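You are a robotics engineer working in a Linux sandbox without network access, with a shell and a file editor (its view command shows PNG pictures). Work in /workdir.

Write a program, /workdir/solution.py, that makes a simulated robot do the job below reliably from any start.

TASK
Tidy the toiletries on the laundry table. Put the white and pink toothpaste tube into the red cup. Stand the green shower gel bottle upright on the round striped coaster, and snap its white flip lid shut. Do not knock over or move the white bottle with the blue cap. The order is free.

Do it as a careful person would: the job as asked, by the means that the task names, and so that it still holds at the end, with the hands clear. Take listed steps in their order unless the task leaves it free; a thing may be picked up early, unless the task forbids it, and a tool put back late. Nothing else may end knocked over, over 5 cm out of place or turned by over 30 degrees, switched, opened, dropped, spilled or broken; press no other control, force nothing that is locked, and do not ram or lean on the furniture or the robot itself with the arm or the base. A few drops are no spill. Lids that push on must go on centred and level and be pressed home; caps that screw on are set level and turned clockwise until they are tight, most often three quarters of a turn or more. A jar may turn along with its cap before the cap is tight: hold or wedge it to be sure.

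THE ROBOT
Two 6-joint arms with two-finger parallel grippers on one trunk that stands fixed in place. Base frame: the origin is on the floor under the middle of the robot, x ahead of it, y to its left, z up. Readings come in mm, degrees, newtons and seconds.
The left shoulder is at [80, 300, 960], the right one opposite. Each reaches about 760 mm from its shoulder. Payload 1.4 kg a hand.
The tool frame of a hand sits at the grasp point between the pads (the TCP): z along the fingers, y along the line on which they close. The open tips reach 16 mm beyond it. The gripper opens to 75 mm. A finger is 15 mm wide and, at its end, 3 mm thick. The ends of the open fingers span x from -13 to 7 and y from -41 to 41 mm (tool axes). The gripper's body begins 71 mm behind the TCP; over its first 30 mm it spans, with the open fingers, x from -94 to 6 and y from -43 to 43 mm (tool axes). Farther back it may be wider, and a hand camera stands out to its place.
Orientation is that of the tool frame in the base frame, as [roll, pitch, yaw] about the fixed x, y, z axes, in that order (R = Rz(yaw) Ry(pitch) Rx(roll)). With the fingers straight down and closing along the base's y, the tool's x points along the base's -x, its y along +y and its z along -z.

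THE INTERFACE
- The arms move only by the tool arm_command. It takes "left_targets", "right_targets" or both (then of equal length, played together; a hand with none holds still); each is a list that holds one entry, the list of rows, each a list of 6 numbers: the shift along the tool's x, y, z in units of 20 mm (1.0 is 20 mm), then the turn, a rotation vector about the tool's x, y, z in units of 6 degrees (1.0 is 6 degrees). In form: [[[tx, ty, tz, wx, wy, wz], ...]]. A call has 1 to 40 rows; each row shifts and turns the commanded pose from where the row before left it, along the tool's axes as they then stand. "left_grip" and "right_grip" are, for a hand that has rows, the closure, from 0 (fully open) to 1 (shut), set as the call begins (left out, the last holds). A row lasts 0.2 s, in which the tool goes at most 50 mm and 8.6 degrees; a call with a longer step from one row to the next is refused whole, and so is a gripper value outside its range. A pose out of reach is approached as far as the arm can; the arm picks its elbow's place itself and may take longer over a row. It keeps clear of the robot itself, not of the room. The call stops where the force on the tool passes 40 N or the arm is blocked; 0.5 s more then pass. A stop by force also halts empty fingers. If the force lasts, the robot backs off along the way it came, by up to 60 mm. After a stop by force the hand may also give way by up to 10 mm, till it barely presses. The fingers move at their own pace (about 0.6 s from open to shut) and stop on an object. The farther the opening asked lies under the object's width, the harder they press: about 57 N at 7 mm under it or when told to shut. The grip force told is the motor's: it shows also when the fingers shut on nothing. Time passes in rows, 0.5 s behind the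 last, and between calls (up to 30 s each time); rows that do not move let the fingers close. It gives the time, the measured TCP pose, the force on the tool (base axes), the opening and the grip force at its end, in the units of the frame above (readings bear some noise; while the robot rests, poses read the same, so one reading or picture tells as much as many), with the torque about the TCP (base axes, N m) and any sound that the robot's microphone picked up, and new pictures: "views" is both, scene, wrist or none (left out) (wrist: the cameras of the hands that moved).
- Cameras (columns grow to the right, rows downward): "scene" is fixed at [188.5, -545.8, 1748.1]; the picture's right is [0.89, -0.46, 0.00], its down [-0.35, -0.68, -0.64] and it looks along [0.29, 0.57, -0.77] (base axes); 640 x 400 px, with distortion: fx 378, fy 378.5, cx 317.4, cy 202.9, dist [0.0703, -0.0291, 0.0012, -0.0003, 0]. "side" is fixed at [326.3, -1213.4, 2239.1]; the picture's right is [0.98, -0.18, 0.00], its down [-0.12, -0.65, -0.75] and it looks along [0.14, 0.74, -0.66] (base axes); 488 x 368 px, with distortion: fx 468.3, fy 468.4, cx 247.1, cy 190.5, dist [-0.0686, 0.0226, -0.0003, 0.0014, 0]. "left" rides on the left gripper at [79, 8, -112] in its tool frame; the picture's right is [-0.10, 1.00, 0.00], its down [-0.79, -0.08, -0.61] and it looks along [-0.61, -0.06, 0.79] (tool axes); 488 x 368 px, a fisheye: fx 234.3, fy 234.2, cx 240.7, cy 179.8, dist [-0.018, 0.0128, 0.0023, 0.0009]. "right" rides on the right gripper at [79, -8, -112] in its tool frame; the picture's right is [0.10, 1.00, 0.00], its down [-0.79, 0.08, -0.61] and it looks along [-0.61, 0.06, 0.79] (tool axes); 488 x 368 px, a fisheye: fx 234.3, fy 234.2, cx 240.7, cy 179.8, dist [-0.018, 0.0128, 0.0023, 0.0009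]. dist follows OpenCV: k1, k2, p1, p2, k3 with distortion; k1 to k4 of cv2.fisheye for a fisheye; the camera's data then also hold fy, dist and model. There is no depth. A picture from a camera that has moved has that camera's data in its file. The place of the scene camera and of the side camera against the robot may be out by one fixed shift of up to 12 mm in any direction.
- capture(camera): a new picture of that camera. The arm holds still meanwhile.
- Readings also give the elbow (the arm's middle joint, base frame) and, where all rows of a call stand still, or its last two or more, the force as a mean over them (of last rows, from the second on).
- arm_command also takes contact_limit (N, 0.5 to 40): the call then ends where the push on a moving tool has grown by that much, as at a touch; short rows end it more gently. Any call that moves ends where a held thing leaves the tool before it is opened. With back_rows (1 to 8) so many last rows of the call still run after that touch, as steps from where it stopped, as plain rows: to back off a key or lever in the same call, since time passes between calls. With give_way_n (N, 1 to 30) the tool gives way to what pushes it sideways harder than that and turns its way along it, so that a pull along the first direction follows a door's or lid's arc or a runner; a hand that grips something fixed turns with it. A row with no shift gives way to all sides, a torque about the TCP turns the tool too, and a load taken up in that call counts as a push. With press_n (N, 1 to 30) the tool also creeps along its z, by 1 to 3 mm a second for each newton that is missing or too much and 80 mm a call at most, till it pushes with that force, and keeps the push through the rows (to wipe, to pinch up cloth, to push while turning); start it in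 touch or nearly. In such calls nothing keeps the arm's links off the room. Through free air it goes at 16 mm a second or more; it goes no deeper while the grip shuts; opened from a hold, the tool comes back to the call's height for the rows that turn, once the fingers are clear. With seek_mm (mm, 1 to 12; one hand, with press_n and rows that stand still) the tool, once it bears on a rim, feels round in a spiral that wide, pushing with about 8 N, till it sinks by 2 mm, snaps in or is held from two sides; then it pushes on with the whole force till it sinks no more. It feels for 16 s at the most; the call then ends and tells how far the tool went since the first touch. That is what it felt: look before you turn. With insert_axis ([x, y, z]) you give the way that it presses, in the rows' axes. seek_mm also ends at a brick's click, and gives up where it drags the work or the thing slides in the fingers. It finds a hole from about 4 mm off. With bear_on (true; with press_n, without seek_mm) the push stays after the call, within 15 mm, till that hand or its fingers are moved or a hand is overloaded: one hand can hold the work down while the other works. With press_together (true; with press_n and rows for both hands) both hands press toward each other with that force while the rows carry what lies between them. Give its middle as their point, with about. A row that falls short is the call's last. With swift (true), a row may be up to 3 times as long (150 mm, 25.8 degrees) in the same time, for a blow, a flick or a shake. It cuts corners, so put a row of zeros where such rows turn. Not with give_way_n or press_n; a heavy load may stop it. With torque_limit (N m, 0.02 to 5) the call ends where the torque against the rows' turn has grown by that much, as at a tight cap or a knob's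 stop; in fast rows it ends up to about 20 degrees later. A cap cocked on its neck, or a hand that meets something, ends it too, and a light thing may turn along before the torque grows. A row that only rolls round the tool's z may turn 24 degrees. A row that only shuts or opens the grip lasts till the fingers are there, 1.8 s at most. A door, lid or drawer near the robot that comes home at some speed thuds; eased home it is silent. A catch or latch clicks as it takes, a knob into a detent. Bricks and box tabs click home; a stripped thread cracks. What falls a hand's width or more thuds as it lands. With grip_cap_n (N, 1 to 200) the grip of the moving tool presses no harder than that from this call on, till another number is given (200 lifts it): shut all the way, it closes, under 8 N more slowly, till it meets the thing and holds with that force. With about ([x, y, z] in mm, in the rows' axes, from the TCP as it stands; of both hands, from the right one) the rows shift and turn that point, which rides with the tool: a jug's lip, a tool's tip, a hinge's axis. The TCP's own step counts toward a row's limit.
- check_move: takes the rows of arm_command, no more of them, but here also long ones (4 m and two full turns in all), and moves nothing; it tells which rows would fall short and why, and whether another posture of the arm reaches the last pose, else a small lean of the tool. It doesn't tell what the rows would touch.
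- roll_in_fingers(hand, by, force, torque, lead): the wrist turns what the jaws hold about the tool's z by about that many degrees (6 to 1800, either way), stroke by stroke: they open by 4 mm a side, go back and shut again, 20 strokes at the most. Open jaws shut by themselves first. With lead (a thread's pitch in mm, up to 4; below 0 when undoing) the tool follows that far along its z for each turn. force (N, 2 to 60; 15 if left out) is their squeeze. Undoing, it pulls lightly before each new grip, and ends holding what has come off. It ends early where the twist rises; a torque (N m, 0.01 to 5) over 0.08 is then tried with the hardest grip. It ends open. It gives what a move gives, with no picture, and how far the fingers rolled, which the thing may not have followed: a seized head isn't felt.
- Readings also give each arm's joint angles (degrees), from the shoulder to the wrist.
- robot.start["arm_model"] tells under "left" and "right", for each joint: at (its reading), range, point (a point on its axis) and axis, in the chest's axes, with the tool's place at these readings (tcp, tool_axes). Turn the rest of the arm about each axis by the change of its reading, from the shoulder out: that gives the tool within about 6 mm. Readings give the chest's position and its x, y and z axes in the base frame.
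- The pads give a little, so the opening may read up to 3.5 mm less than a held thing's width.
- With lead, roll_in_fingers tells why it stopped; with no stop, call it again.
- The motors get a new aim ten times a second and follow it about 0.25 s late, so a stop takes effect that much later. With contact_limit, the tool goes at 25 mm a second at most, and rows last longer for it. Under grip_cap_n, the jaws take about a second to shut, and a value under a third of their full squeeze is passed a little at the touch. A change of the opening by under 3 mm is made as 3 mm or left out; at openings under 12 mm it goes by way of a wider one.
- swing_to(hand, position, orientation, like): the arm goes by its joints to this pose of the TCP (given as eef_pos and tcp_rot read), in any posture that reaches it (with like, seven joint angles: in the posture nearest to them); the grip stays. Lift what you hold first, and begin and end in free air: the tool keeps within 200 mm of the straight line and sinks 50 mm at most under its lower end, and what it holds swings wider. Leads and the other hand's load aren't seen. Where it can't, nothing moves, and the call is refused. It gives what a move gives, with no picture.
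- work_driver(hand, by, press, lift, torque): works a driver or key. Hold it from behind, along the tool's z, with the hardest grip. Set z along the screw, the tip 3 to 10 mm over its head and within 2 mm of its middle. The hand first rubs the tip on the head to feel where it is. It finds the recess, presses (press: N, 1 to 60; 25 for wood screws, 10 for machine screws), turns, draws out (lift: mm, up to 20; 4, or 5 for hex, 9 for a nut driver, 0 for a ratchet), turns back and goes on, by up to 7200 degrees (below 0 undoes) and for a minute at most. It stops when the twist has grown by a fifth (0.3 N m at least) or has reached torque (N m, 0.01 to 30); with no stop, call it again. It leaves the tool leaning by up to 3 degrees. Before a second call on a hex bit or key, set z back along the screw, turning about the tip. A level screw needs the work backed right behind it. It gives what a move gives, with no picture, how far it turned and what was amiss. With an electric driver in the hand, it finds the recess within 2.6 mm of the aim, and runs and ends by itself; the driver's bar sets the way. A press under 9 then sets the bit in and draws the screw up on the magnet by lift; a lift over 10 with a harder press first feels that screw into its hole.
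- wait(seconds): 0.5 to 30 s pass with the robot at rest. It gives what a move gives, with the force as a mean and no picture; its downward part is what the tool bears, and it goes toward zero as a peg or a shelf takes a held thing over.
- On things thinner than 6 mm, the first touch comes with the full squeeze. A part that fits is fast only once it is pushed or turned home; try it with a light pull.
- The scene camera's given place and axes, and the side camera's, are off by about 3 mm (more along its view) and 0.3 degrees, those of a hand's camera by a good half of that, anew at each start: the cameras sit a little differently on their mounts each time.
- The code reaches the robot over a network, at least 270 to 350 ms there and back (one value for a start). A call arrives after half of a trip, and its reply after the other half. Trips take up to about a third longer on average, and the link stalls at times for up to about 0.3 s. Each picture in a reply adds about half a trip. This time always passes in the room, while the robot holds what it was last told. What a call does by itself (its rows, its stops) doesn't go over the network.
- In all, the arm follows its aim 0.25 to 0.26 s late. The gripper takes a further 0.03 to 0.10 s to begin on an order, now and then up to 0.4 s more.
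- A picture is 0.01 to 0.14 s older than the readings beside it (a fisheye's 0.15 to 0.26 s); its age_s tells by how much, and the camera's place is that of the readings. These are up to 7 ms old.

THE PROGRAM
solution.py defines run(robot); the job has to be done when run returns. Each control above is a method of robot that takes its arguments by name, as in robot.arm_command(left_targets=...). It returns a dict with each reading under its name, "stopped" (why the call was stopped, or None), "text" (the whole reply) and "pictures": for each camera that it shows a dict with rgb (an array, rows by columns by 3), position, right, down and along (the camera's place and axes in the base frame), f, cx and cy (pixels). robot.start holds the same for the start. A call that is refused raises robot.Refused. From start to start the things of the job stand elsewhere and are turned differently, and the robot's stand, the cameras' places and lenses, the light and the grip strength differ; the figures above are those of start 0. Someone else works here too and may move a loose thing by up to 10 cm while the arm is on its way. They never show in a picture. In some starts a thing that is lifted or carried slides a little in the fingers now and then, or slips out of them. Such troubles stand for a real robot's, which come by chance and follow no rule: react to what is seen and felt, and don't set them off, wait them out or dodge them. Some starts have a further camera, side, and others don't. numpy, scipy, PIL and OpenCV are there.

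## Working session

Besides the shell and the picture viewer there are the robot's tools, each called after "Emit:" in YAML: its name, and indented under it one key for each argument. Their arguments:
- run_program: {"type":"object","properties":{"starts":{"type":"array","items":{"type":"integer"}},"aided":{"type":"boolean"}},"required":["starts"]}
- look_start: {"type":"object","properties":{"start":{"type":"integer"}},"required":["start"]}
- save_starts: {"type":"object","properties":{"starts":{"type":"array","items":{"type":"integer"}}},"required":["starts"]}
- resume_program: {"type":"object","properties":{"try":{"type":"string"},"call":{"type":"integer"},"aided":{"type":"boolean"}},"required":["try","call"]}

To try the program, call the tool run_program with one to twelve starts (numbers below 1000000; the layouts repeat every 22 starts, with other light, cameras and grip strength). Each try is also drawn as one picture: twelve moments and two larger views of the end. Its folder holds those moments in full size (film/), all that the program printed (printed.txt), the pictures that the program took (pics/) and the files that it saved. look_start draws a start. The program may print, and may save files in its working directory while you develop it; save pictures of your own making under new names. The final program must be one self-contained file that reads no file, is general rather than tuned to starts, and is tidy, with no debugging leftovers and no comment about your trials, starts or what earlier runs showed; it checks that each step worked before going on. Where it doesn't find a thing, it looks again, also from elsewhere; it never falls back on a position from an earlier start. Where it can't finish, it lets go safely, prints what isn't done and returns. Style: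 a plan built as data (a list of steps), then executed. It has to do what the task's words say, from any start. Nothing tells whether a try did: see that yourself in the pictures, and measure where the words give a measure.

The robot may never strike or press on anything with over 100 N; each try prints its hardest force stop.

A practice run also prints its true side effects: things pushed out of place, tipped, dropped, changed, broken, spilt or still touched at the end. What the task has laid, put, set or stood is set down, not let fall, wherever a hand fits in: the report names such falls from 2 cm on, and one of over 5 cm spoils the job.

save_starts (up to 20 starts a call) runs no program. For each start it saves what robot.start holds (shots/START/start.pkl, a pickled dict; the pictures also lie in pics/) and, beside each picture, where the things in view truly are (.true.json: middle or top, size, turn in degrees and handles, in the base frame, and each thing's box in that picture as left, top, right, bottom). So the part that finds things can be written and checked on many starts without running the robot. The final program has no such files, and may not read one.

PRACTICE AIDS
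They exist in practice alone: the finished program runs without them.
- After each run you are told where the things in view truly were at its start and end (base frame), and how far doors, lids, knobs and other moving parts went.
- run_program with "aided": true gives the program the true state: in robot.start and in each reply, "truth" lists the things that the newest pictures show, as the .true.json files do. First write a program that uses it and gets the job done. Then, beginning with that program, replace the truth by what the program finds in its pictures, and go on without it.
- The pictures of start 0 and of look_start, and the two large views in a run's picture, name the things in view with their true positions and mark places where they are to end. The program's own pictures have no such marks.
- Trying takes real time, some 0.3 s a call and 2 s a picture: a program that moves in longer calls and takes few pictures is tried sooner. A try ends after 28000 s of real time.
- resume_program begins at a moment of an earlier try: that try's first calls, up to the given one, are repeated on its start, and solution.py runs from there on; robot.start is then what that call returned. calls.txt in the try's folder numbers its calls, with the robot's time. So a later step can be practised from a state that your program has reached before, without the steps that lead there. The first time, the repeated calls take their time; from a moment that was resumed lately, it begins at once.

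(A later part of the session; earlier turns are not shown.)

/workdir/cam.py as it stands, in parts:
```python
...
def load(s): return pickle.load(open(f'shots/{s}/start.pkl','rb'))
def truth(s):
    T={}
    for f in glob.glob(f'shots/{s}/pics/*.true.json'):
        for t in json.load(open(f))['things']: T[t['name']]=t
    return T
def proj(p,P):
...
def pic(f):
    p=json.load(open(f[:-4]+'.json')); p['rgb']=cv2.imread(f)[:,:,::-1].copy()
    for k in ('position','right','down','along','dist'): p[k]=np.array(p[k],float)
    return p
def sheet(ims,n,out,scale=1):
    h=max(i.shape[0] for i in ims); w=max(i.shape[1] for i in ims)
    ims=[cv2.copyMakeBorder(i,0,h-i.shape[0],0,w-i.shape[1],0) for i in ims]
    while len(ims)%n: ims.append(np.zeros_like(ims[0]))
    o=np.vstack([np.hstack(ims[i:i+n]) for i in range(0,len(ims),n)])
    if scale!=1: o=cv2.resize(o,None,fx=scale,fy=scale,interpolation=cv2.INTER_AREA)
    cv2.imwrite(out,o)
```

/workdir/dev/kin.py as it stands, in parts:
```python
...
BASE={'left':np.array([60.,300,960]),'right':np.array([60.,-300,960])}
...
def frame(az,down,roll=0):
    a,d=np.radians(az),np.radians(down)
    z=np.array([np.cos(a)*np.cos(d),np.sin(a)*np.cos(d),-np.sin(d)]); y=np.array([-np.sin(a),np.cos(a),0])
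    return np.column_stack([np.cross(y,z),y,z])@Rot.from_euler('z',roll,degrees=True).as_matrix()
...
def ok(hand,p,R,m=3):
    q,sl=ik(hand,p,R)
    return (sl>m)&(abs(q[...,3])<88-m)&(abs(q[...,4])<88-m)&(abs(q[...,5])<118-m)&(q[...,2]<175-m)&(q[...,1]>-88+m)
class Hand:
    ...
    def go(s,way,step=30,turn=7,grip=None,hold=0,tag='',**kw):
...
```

View /workdir/viz/a.png

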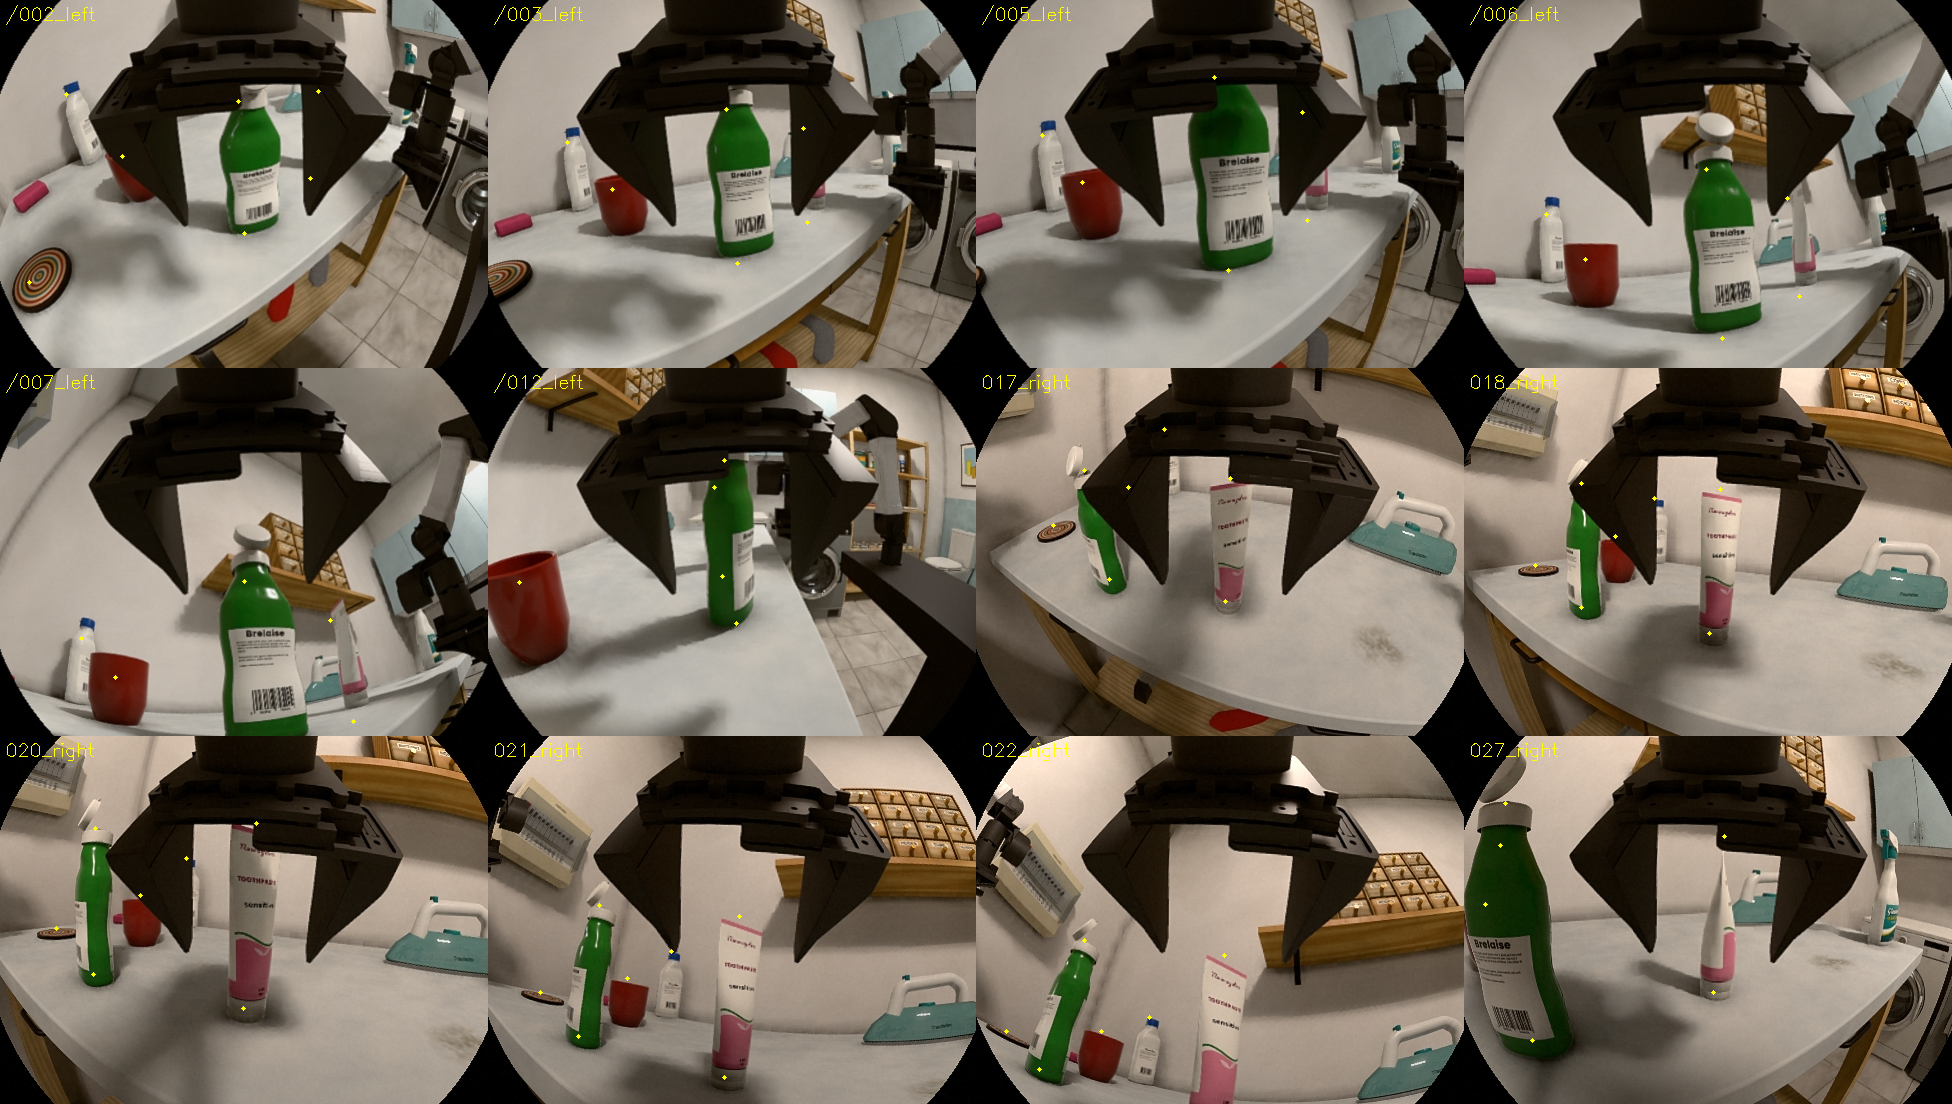

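```bash
cd /workdir; cat > dev/e2.py <<'E'
import json
def run(robot):
    T={t['name']:t for t in robot.start['truth']}
    L,Rr=Hand(robot,'left'),Hand(robot,'right')
    b=np.array(T['shower gel bottle']['centre']); t=np.array(T['toothpaste tube']['centre'])
    log=[]
    for H,c,other in ((L,b,0),(Rr,t,0)):
        H.go([(np.array([260,H.p[1],1080]),H.R)])
        d=c-BASE[H.name]; az=np.degrees(np.arctan2(d[1],d[0]))
        H.go([(BASE[H.name]+[220,0,260],frame(az,45))],hold=2,views='wrist'); log.append({k:v for k,v in H.r.items() if k not in('pictures','text')})
        for da,down,back,z in [(0,45,60,1230),(0,30,30,1200),(25,30,50,1190),(-25,30,50,1190),(0,20,60,1130),(0,10,60,1110),(0,30,80,1070),(30,30,80,1070),(-30,30,80,1070),(0,50,90,1080),(0,60,120,1150)]:
            a=az+da; p=np.array([c[0]-back*np.cos(np.radians(a)),c[1]-back*np.sin(np.radians(a)),z]); R=frame(a,down)
            if not ok(H.name,p,R): continue
            r=H.go([(p,R)],hold=3,views='wrist'); log.append({k:v for k,v in r.items() if k not in('pictures','text')})
        H.go([(BASE[H.name]+[220,0,160],frame(0,60))],hold=3,views='wrist'); log.append({k:v for k,v in H.r.items() if k not in('pictures','text')})
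    json.dump(log,open('log.json','w'))
E
cat dev/kin.py dev/e2.py | grep -v "^        print(tag" > solution.py
```

```text
(no output)
```

Emit:
run_program:
  starts: [1,7,17]
  aided: true

```text
start 1: the program ran to its end; ended at 56 s after 20 calls; force stops 0; side effects: none; picture: runs/004_start1/film.png
truly, at the start (base frame, mm): toothpaste tube middle [674.0, -72.0, 982.0], turned 103.0 degrees; glazed cup middle [613.0, 58.0, 945.0], turned -27.0 degrees; shower gel bottle middle [473.0, 77.0, 988.0], turned 48.0 degrees; beaded coaster middle [554.0, 329.0, 904.0], turned 37.0 degrees; shower gel bottle flip lid middle [461.0, 88.0, 1097.0], turned to 70.0 degrees (shut 0.0, open 150.0); cream cleaner middle [813.0, 218.0, 1003.0], turned -25.0 degrees; laundry table right drawer middle [566.0, -423.0, 798.0], slid to 0.0 (shut 0.0, open 270.0); laundry table left drawer middle [566.0, 82.0, 798.0], slid to 0.0 (shut 0.0, open 270.0)
truly, at the end (base frame, mm): toothpaste tube middle [674.0, -72.0, 982.0], turned 103.0 degrees; glazed cup middle [613.0, 58.0, 945.0], turned -27.0 degrees; shower gel bottle middle [473.0, 77.0, 988.0], turned 48.0 degrees; beaded coaster middle [554.0, 329.0, 904.0], turned 37.0 degrees; shower gel bottle flip lid middle [461.0, 88.0, 1097.0], turned to 70.0 degrees (shut 0.0, open 150.0); cream cleaner middle [813.0, 218.0, 1003.0], turned -25.0 degrees; fuse box main breaker middle [364.0, 400.0, 1381.0], turned to 28.0 degrees (shut -28.0, open 28.0); fuse box cover middle [480.0, 384.0, 1357.0], turned to -0.0 degrees (shut 0.0, open 100.0); laundry table right drawer middle [566.0, -423.0, 798.0], slid to 0.0 (shut 0.0, open 270.0); spray bottle trigger middle [500.0, -653.0, 1125.0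], turned to -0.0 degrees (shut 0.0, open 20.0); fuse box oven breaker middle [570.0, 405.0, 1379.0], turned to 28.0 degrees (shut -28.0, open 28.0); laundry table left drawer middle [566.0, 82.0, 798.0], slid to 0.0 (shut 0.0, open 270.0)
truly, parts that move: shower gel bottle flip lid turns from 0 (shut) to 150 (open) degrees: 70 at the start, 70 to 70 on the way, 70 at the end; laundry table right drawer slides from 0 (shut) to 270 (open) mm: 0 at the start, 0 to 0 on the way, 0 at the end; laundry table left drawer slides from 0 (shut) to 270 (open) mm: 0 at the start, 0 to 0 on the way, 0 at the end; fuse box main breaker turns from -28 (shut) to 28 (open) degrees: 28 at the start, 28 to 28 on the way, 28 at the end; fuse box cover turns from 0 (shut) to 100 (open) degrees: -0 at the start, -0 to -0 on the way, -0 at the end; fuse box lights breaker turns from -28 (shut) to 28 (open) degrees: 28 at the start, 28 to 28 on the way, 28 at the end; fuse box sockets breaker turns from -28 (shut) to 28 (open) degrees: 28 at the start, 28 to 28 on the way, 28 at the end; fuse box oven breaker turns from -28 (shut) to 28 (open) degrees: 28 at the start, 28 to 28 on the way, 28 at the end

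start 7: the program ran to its end; ended at 67 s after 25 calls; force stops 0; side effects: none; picture: runs/004_start7/film.png
truly, at the start (base frame, mm): toothpaste tube middle [480.0, -182.0, 982.0], turned 28.0 degrees; glazed cup middle [761.0, -111.0, 945.0], turned -70.0 degrees; shower gel bottle middle [493.0, -31.0, 988.0], turned -16.0 degrees; beaded coaster middle [572.0, 203.0, 904.0], turned -177.0 degrees; shower gel bottle flip lid middle [497.0, -15.0, 1097.0], turned to 70.0 degrees (shut 0.0, open 150.0); cream cleaner middle [777.0, 51.0, 1003.0], turned 32.0 degrees; laundry table right drawer middle [566.0, -423.0, 798.0], slid to 0.0 (shut 0.0, open 270.0); laundry table left drawer middle [566.0, 82.0, 798.0], slid to 0.0 (shut 0.0, open 270.0)
truly, at the end (base frame, mm): toothpaste tube middle [480.0, -182.0, 982.0], turned 28.0 degrees; glazed cup middle [761.0, -111.0, 945.0], turned -70.0 degrees; shower gel bottle middle [498.0, -36.0, 988.0], turned -12.0 degrees; beaded coaster middle [572.0, 203.0, 904.0], turned -177.0 degrees; shower gel bottle flip lid middle [501.0, -20.0, 1097.0], turned to 70.0 degrees (shut 0.0, open 150.0); cream cleaner middle [777.0, 51.0, 1003.0], turned 32.0 degrees; fuse box main breaker middle [364.0, 400.0, 1381.0], turned to 28.0 degrees (shut -28.0, open 28.0); fuse box cover middle [480.0, 384.0, 1357.0], turned to -0.0 degrees (shut 0.0, open 100.0); laundry table right drawer middle [566.0, -423.0, 798.0], slid to 0.0 (shut 0.0, open 270.0); spray bottle trigger middle [500.0, -653.0, 1125.0], turned to -0.0 degrees (shut 0.0, open 20.0); laundry table left drawer middle [566.0, 82.0, 798.0], slid to 0.0 (shut 0.0, open 270.0); fuse box oven breaker middle [570.0, 405.0, 1379.0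], turned to 28.0 degrees (shut -28.0, open 28.0)
truly, parts that move: shower gel bottle flip lid turns from 0 (shut) to 150 (open) degrees: 70 at the start, 70 to 70 on the way, 70 at the end; laundry table right drawer slides from 0 (shut) to 270 (open) mm: 0 at the start, 0 to 0 on the way, 0 at the end; laundry table left drawer slides from 0 (shut) to 270 (open) mm: 0 at the start, 0 to 0 on the way, 0 at the end; fuse box main breaker turns from -28 (shut) to 28 (open) degrees: 28 at the start, 28 to 28 on the way, 28 at the end; fuse box cover turns from 0 (shut) to 100 (open) degrees: -0 at the start, -0 to -0 on the way, -0 at the end; fuse box oven breaker turns from -28 (shut) to 28 (open) degrees: 28 at the start, 28 to 28 on the way, 28 at the end; cream cleaner flip lid turns from 0 (shut) to 150 (open) degrees: -0 at the start, -0 to -0 on the way, -0 at the end; fuse box lights breaker turns from -28 (shut) to 28 (open) degrees: 28 at the start, 28 to 28 on the way, 28 at the end

start 17: the program ran to its end; ended at 67 s after 24 calls; force stops 0; side effects: none; picture: runs/004_start17/film.png
truly, at the start (base frame, mm): toothpaste tube middle [539.0, -380.0, 982.0], turned 33.0 degrees; glazed cup middle [604.0, -117.0, 945.0], turned -63.0 degrees; shower gel bottle middle [490.0, -37.0, 988.0], turned 122.0 degrees; beaded coaster middle [525.0, 214.0, 904.0], turned 179.0 degrees; shower gel bottle flip lid middle [476.0, -46.0, 1097.0], turned to 70.0 degrees (shut 0.0, open 150.0); cream cleaner middle [755.0, 161.0, 1003.0], turned -16.0 degrees; spray bottle middle [500.0, -640.0, 1035.0], turned -90.0 degrees; spray bottle trigger middle [500.0, -603.0, 1125.0], turned to -0.0 degrees (shut 0.0, open 20.0); laundry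 table left drawer middle [566.0, 132.0, 798.0], slid to 0.0 (shut 0.0, open 270.0); laundry table right drawer middle [566.0, -373.0, 798.0], slid to 0.0 (shut 0.0, open 270.0)
truly, at the end (base frame, mm): toothpaste tube middle [539.0, -380.0, 982.0], turned 33.0 degrees; glazed cup middle [604.0, -117.0, 945.0], turned -63.0 degrees; shower gel bottle middle [490.0, -37.0, 988.0], turned 122.0 degrees; beaded coaster middle [525.0, 214.0, 904.0], turned 179.0 degrees; shower gel bottle flip lid middle [478.0, -45.0, 1096.0], turned to 64.5 degrees (shut 0.0, open 150.0); cream cleaner middle [755.0, 161.0, 1003.0], turned -16.0 degrees; spray bottle trigger middle [500.0, -603.0, 1125.0], turned to -0.0 degrees (shut 0.0, open 20.0); laundry table right drawer middle [566.0, -373.0, 798.0], slid to 0.0 (shut 0.0, open 270.0); fuse box cover middle [480.0, 434.0, 1357.0], turned to -0.0 degrees (shut 0.0, open 100.0); spray bottle middle [500.0, -640.0, 1035.0], turned -90.0 degrees; laundry table left drawer middle [566.0, 132.0, 798.0], slid to 0.0 (shut 0.0, open 270.0)
truly, parts that move: shower gel bottle flip lid turns from 0 (shut) to 150 (open) degrees: 70 at the start, 64.5 to 70 on the way, 64.5 at the end; spray bottle trigger turns from 0 (shut) to 20 (open) degrees: -0 at the start, -0 to -0 on the way, -0 at the end; laundry table left drawer slides from 0 (shut) to 270 (open) mm: 0 at the start, 0 to 0 on the way, 0 at the end; laundry table right drawer slides from 0 (shut) to 270 (open) mm: 0 at the start, 0 to 0 on the way, 0 at the end; fuse box cover turns from 0 (shut) to 100 (open) degrees: -0 at the start, -0 to -0 on the way, -0 at the end; fuse box lights breaker turns from -28 (shut) to 28 (open) degrees: 28 at the start, 28 to 28 on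 the way, 28 at the end; fuse box sockets breaker turns from -28 (shut) to 28 (open) degrees: 28 at the start, 28 to 28 on the way, 28 at the end; fuse box oven breaker turns from -28 (shut) to 28 (open) degrees: 28 at the start, 28 to 28 on the way, 28 at the end
```

```bash
cd /workdir; cat >> cam.py <<'E'
def rectify(p,P,span,size=(300,560),up=(0,0,1.)):
    C=p['position']; d=np.asarray(P,float)-C; D=np.linalg.norm(d); d/=D
    r=np.cross(d,up); r/=np.linalg.norm(r); u=np.cross(r,d)
    k=span/size[1]
    x,y=np.meshgrid((np.arange(size[0])-size[0]/2)*k,(size[1]/2-np.arange(size[1]))*k)
    uv=proj(p,np.asarray(P)+x[...,None]*r+y[...,None]*u).astype(np.float32)
    return cv2.remap(p['rgb'][:,:,::-1],uv[...,0],uv[...,1],cv2.INTER_CUBIC)
E
python3 -c "
from cam import *
ims=[]
for s,idx in [(1,[3,4,5,6,7,8]),(7,[3,4,5,6,7,8])]:
  T=truth(s)
  fs=sorted(glob.glob(f'runs/004_start{s}/pics/*_left.png'))
  for i in idx:
    p=pic(fs[i]); o=rectify(p,np.array(T['shower gel bottle']['centre'])+[0,0,75],170,(320,400)); cv2.putText(o,fs[i][-13:-4],(5,20),0,0.6,(0,255,255),1); ims.append(o)
for s,idx in [(7,[2,4,5,6,8,10])]:
  T=truth(s)
  fs=sorted(glob.glob(f'runs/004_start{s}/pics/*_right.png'))
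  for i in idx:
    p=pic(fs[i]); o=rectify(p,np.array(T['toothpaste tube']['centre'])+[0,0,0],220,(320,400)); cv2.putText(o,fs[i][-13:-4],(5,20),0,0.6,(0,255,255),1); ims.append(o)
sheet(ims,6,'viz/a.png')
"
```

```text
(no output)
```

View /workdir/viz/a.png

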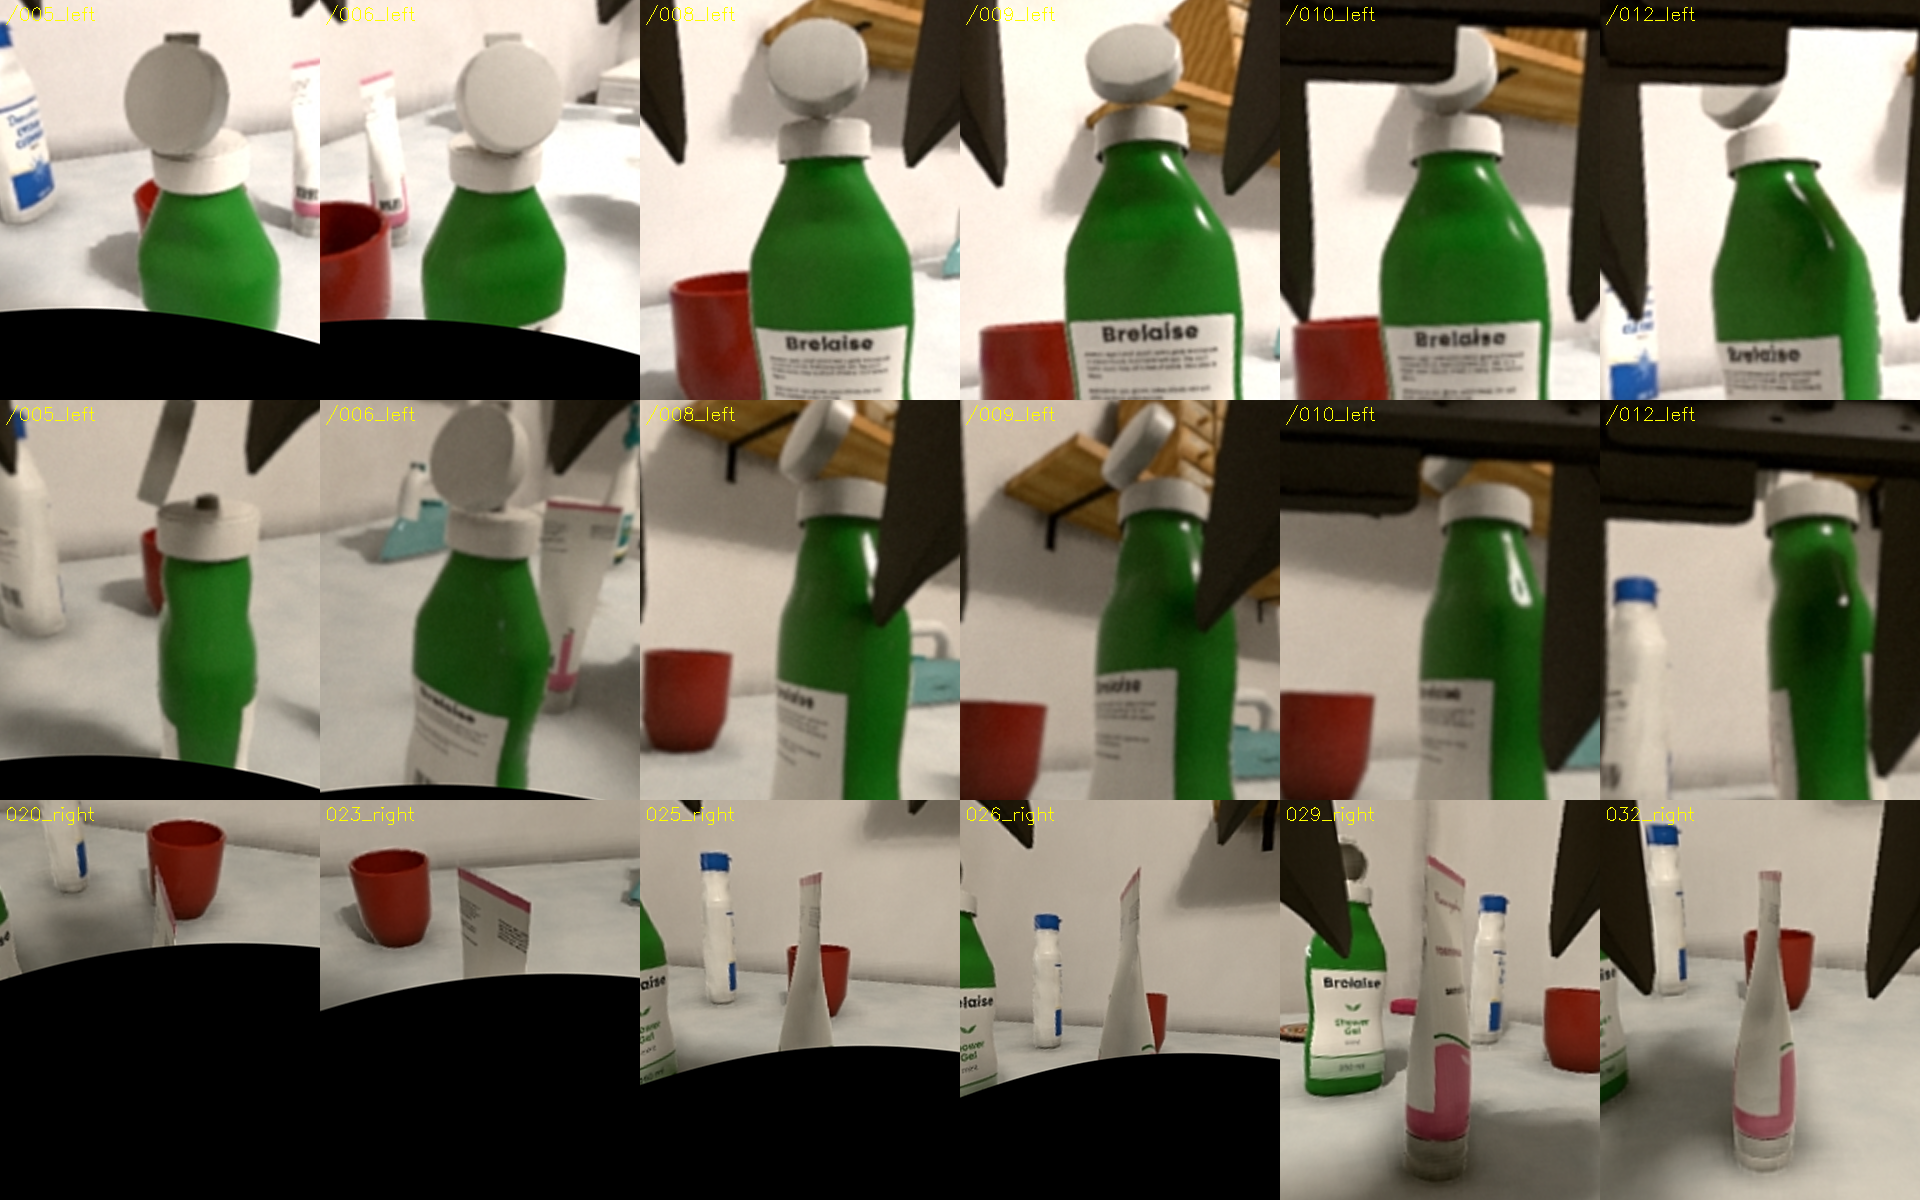

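```bash
cd /workdir
python3 -c "
from cam import *
def wb(im):
    f=im.reshape(-1,3).astype(float); l=f.mean(1); sat=(f.max(1)-f.min(1))/(f.max(1)+1)
    m=(l>np.percentile(l,55))&(sat<0.35)&(f.max(1)<250)
    return np.median(f[m],0)
out={k:[] for k in ['green','red','pink','blue','rim','table','stripe']};W=[]
for s in range(40):
  d=load(s);T=truth(s)
  for c in ['scene','side']:
    p=d['pictures'][c];w=wb(p['rgb']);W.append(w);im=p['rgb']/w
    def at(P,k,f,r=5):
        u=proj(p,P).astype(int)
        if r<=u[0]<im.shape[1]-r and r<=u[1]<im.shape[0]-r:
            a=im[u[1]-r:u[1]+r+1,u[0]-r:u[0]+r+1].reshape(-1,3); out[k].append(a[np.argsort(f(a))[-8]])
    at(np.array(T['shower gel bottle']['centre'])+[0,0,45],'green',lambda a:a[:,1]-a[:,0])
    at(np.array(T['glazed cup']['centre']),'red',lambda a:a[:,0]-a[:,1])
    at(np.array(T['toothpaste tube']['centre'])+[0,0,-50],'pink',lambda a:a[:,0]-a[:,1])
    at(np.array(T['cream cleaner']['centre'])+[0,0,92],'blue',lambda a:a[:,2]-a[:,0])
    at(np.array(T['beaded coaster']['centre'])+[0,-55,0],'rim',lambda a:-a.sum(1))
    at(np.array(T['beaded coaster']['centre'])+[0,-80,0],'table',lambda a:a.sum(1))
np.set_printoptions(precision=2,suppress=True)
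print(np.percentile(W,[0,50,100],axis=0))
for k,v in out.items():
    if v:
        v=np.array(v);print(k,'max',np.percentile(v.max(1),[3,50,97]),'r/g/b rel',*np.percentile(v/v.max(1,keepdims=True),[5,50,95],axis=0).T)
for f in ['runs/004_start1/pics/005_left.png','runs/004_start7/pics/025_right.png']: print(wb(pic(f)['rgb']))
"
```

```text
[[nan nan nan]
 [nan nan nan]
 [nan nan nan]]
green max [nan nan nan] r/g/b rel [nan nan nan] [nan nan nan] [nan nan nan]
red max [nan nan nan] r/g/b rel [nan nan nan] [nan nan nan] [nan nan nan]
pink max [nan nan nan] r/g/b rel [nan nan nan] [nan nan nan] [nan nan nan]
blue max [nan nan nan] r/g/b rel [nan nan nan] [nan nan nan] [nan nan nan]
rim max [nan nan nan] r/g/b rel [nan nan nan] [nan nan nan] [nan nan nan]
table max [nan nan nan] r/g/b rel [nan nan nan] [nan nan nan] [nan nan nan]
[235. 220. 208.]
[187. 176. 159.]
numpy/_core/fromnumeric.py:3860: RuntimeWarning: Mean of empty slice.
  return _methods._mean(a, axis=axis, dtype=dtype,
numpy/_core/_methods.py:136: RuntimeWarning: invalid value encountered in divide
  ret = um.true_divide(
```

```bash
cd /workdir; python3 -c "
from cam import *
st=[]
for s in range(40):
  d=load(s)
  for c in ['scene','side']:
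    im=d['pictures'][c]['rgb']; f=im.reshape(-1,3); st.append((np.percentile(f.mean(1),70),s,c))
st.sort(); print([(int(a),s,c) for a,s,c in st[:5]+st[-5:]])
sheet([load(s)['pictures'][c]['rgb'][:,:,::-1] for a,s,c in st[:2]+st[-4:]],3,'viz/a.png',0.8)
"
```

```text
[(141, 39, 'side'), (141, 4, 'side'), (143, 23, 'side'), (145, 26, 'scene'), (147, 14, 'scene'), (197, 27, 'side'), (197, 25, 'scene'), (198, 6, 'side'), (198, 36, 'side'), (254, 8, 'side')]
```

View /workdir/viz/a.png

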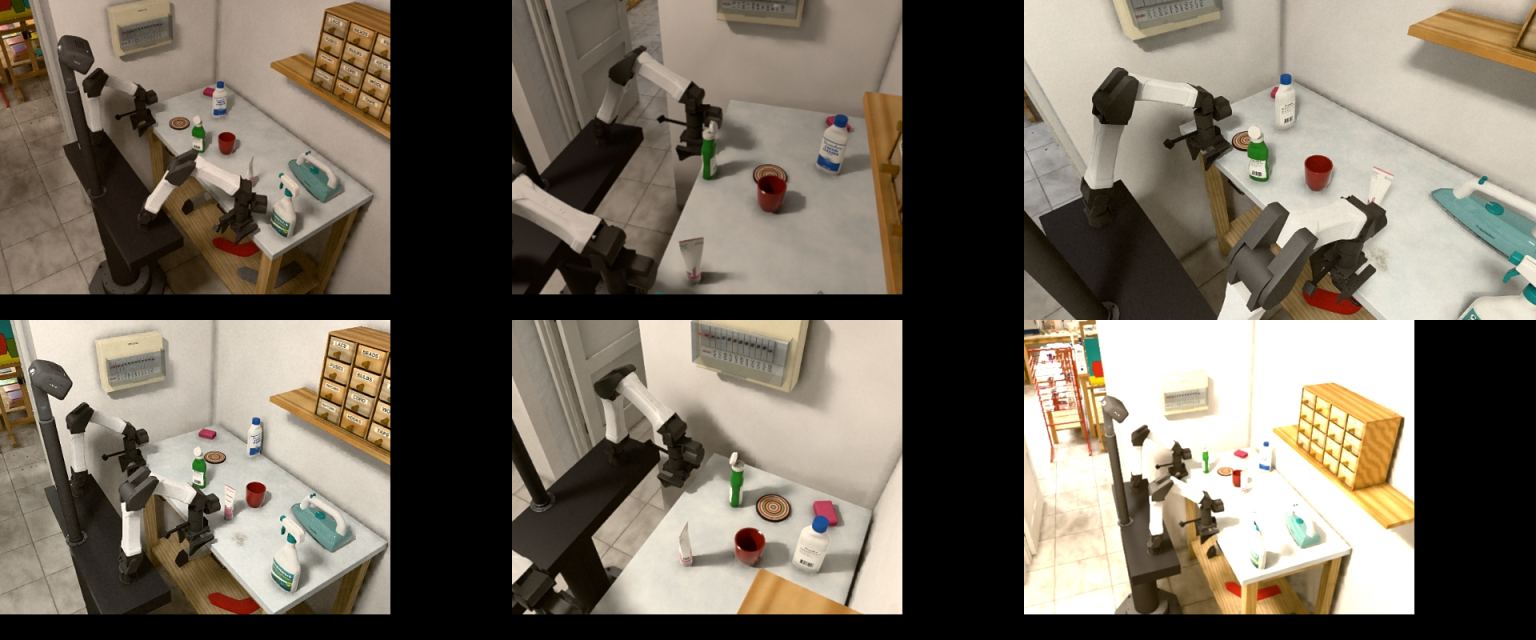

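```bash
cd /workdir; python3 -c "
from cam import *
def wb(im):
    f=im.reshape(-1,3).astype(float); l=f.mean(1); sat=(f.max(1)-f.min(1))/(f.max(1)+1)
    m=(l>=np.percentile(l,55))&(sat<0.35)
    return np.median(f[m],0)
out={k:[] for k in ['green','red','pink','blue','rim','table']};W=[]
for s in range(40):
  d=load(s);T=truth(s)
  for c in ['scene','side']:
    p=d['pictures'][c];w=wb(p['rgb']);W.append(w);im=p['rgb']/w
    def at(P,k,f,r=5):
        u=proj(p,P).astype(int)
        if r<=u[0]<im.shape[1]-r and r<=u[1]<im.shape[0]-r:
            a=im[u[1]-r:u[1]+r+1,u[0]-r:u[0]+r+1].reshape(-1,3); out[k].append(a[np.argsort(f(a))[-8]])
    at(np.array(T['shower gel bottle']['centre'])+[0,0,45],'green',lambda a:a[:,1]-a[:,0])
    at(np.array(T['glazed cup']['centre']),'red',lambda a:a[:,0]-a[:,1])
    at(np.array(T['toothpaste tube']['centre'])+[0,0,-50],'pink',lambda a:a[:,0]-a[:,1])
    at(np.array(T['cream cleaner']['centre'])+[0,0,92],'blue',lambda a:a[:,2]-a[:,0])
    at(np.array(T['beaded coaster']['centre'])+[0,-55,0],'rim',lambda a:-a.sum(1))
    at(np.array(T['beaded coaster']['centre'])+[0,-80,0],'table',lambda a:a.sum(1))
np.set_printoptions(precision=2,suppress=True)
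print(np.percentile(W,[0,50,100],axis=0))
for k,v in out.items():
    if v:
        v=np.array(v);print(k,'max',np.percentile(v.max(1),[3,50,97]),'r/g/b rel',*np.percentile(v/v.max(1,keepdims=True),[8,50,92],axis=0).T)
p=pic('runs/003_start0/pics/017_right.png');T=truth(0)
ims=[rectify(pic('runs/003_start0/pics/002_left.png'),(568,329,904),200,(400,400)),rectify(pic('runs/003_start0/pics/012_left.png'),(665,116,955),160,(400,400)),
rectify(pic('runs/003_start0/pics/020_right.png'),(511,-172,960),160,(400,400)),rectify(pic('runs/003_start0/pics/027_right.png'),(511,-172,960),160,(400,400))]
sheet(ims,4,'viz/a.png')
"
```

```text
[[152.  146.  134. ]
 [189.  179.  164.5]
 [255.  255.  255. ]]
green max [0.44 0.57 0.62] r/g/b rel [0.22 0.29 0.36] [1. 1. 1.] [0.2  0.25 0.32]
red max [0.46 0.59 0.7 ] r/g/b rel [1. 1. 1.] [0.2  0.31 0.39] [0.07 0.21 0.29]
pink max [0.48 0.87 1.1 ] r/g/b rel [1. 1. 1.] [0.57 0.65 0.87] [0.68 0.74 0.86]
blue max [0.62 0.69 0.8 ] r/g/b rel [0.09 0.14 0.21] [0.47 0.49 0.51] [1. 1. 1.]
rim max [0.05 0.12 0.49] r/g/b rel [1. 1. 1.] [0.   0.48 0.89] [0.   0.08 0.59]
table max [0.58 1.   1.1 ] r/g/b rel [0.95 0.97 1.  ] [0.97 0.99 1.  ] [0.95 1.   1.  ]
```

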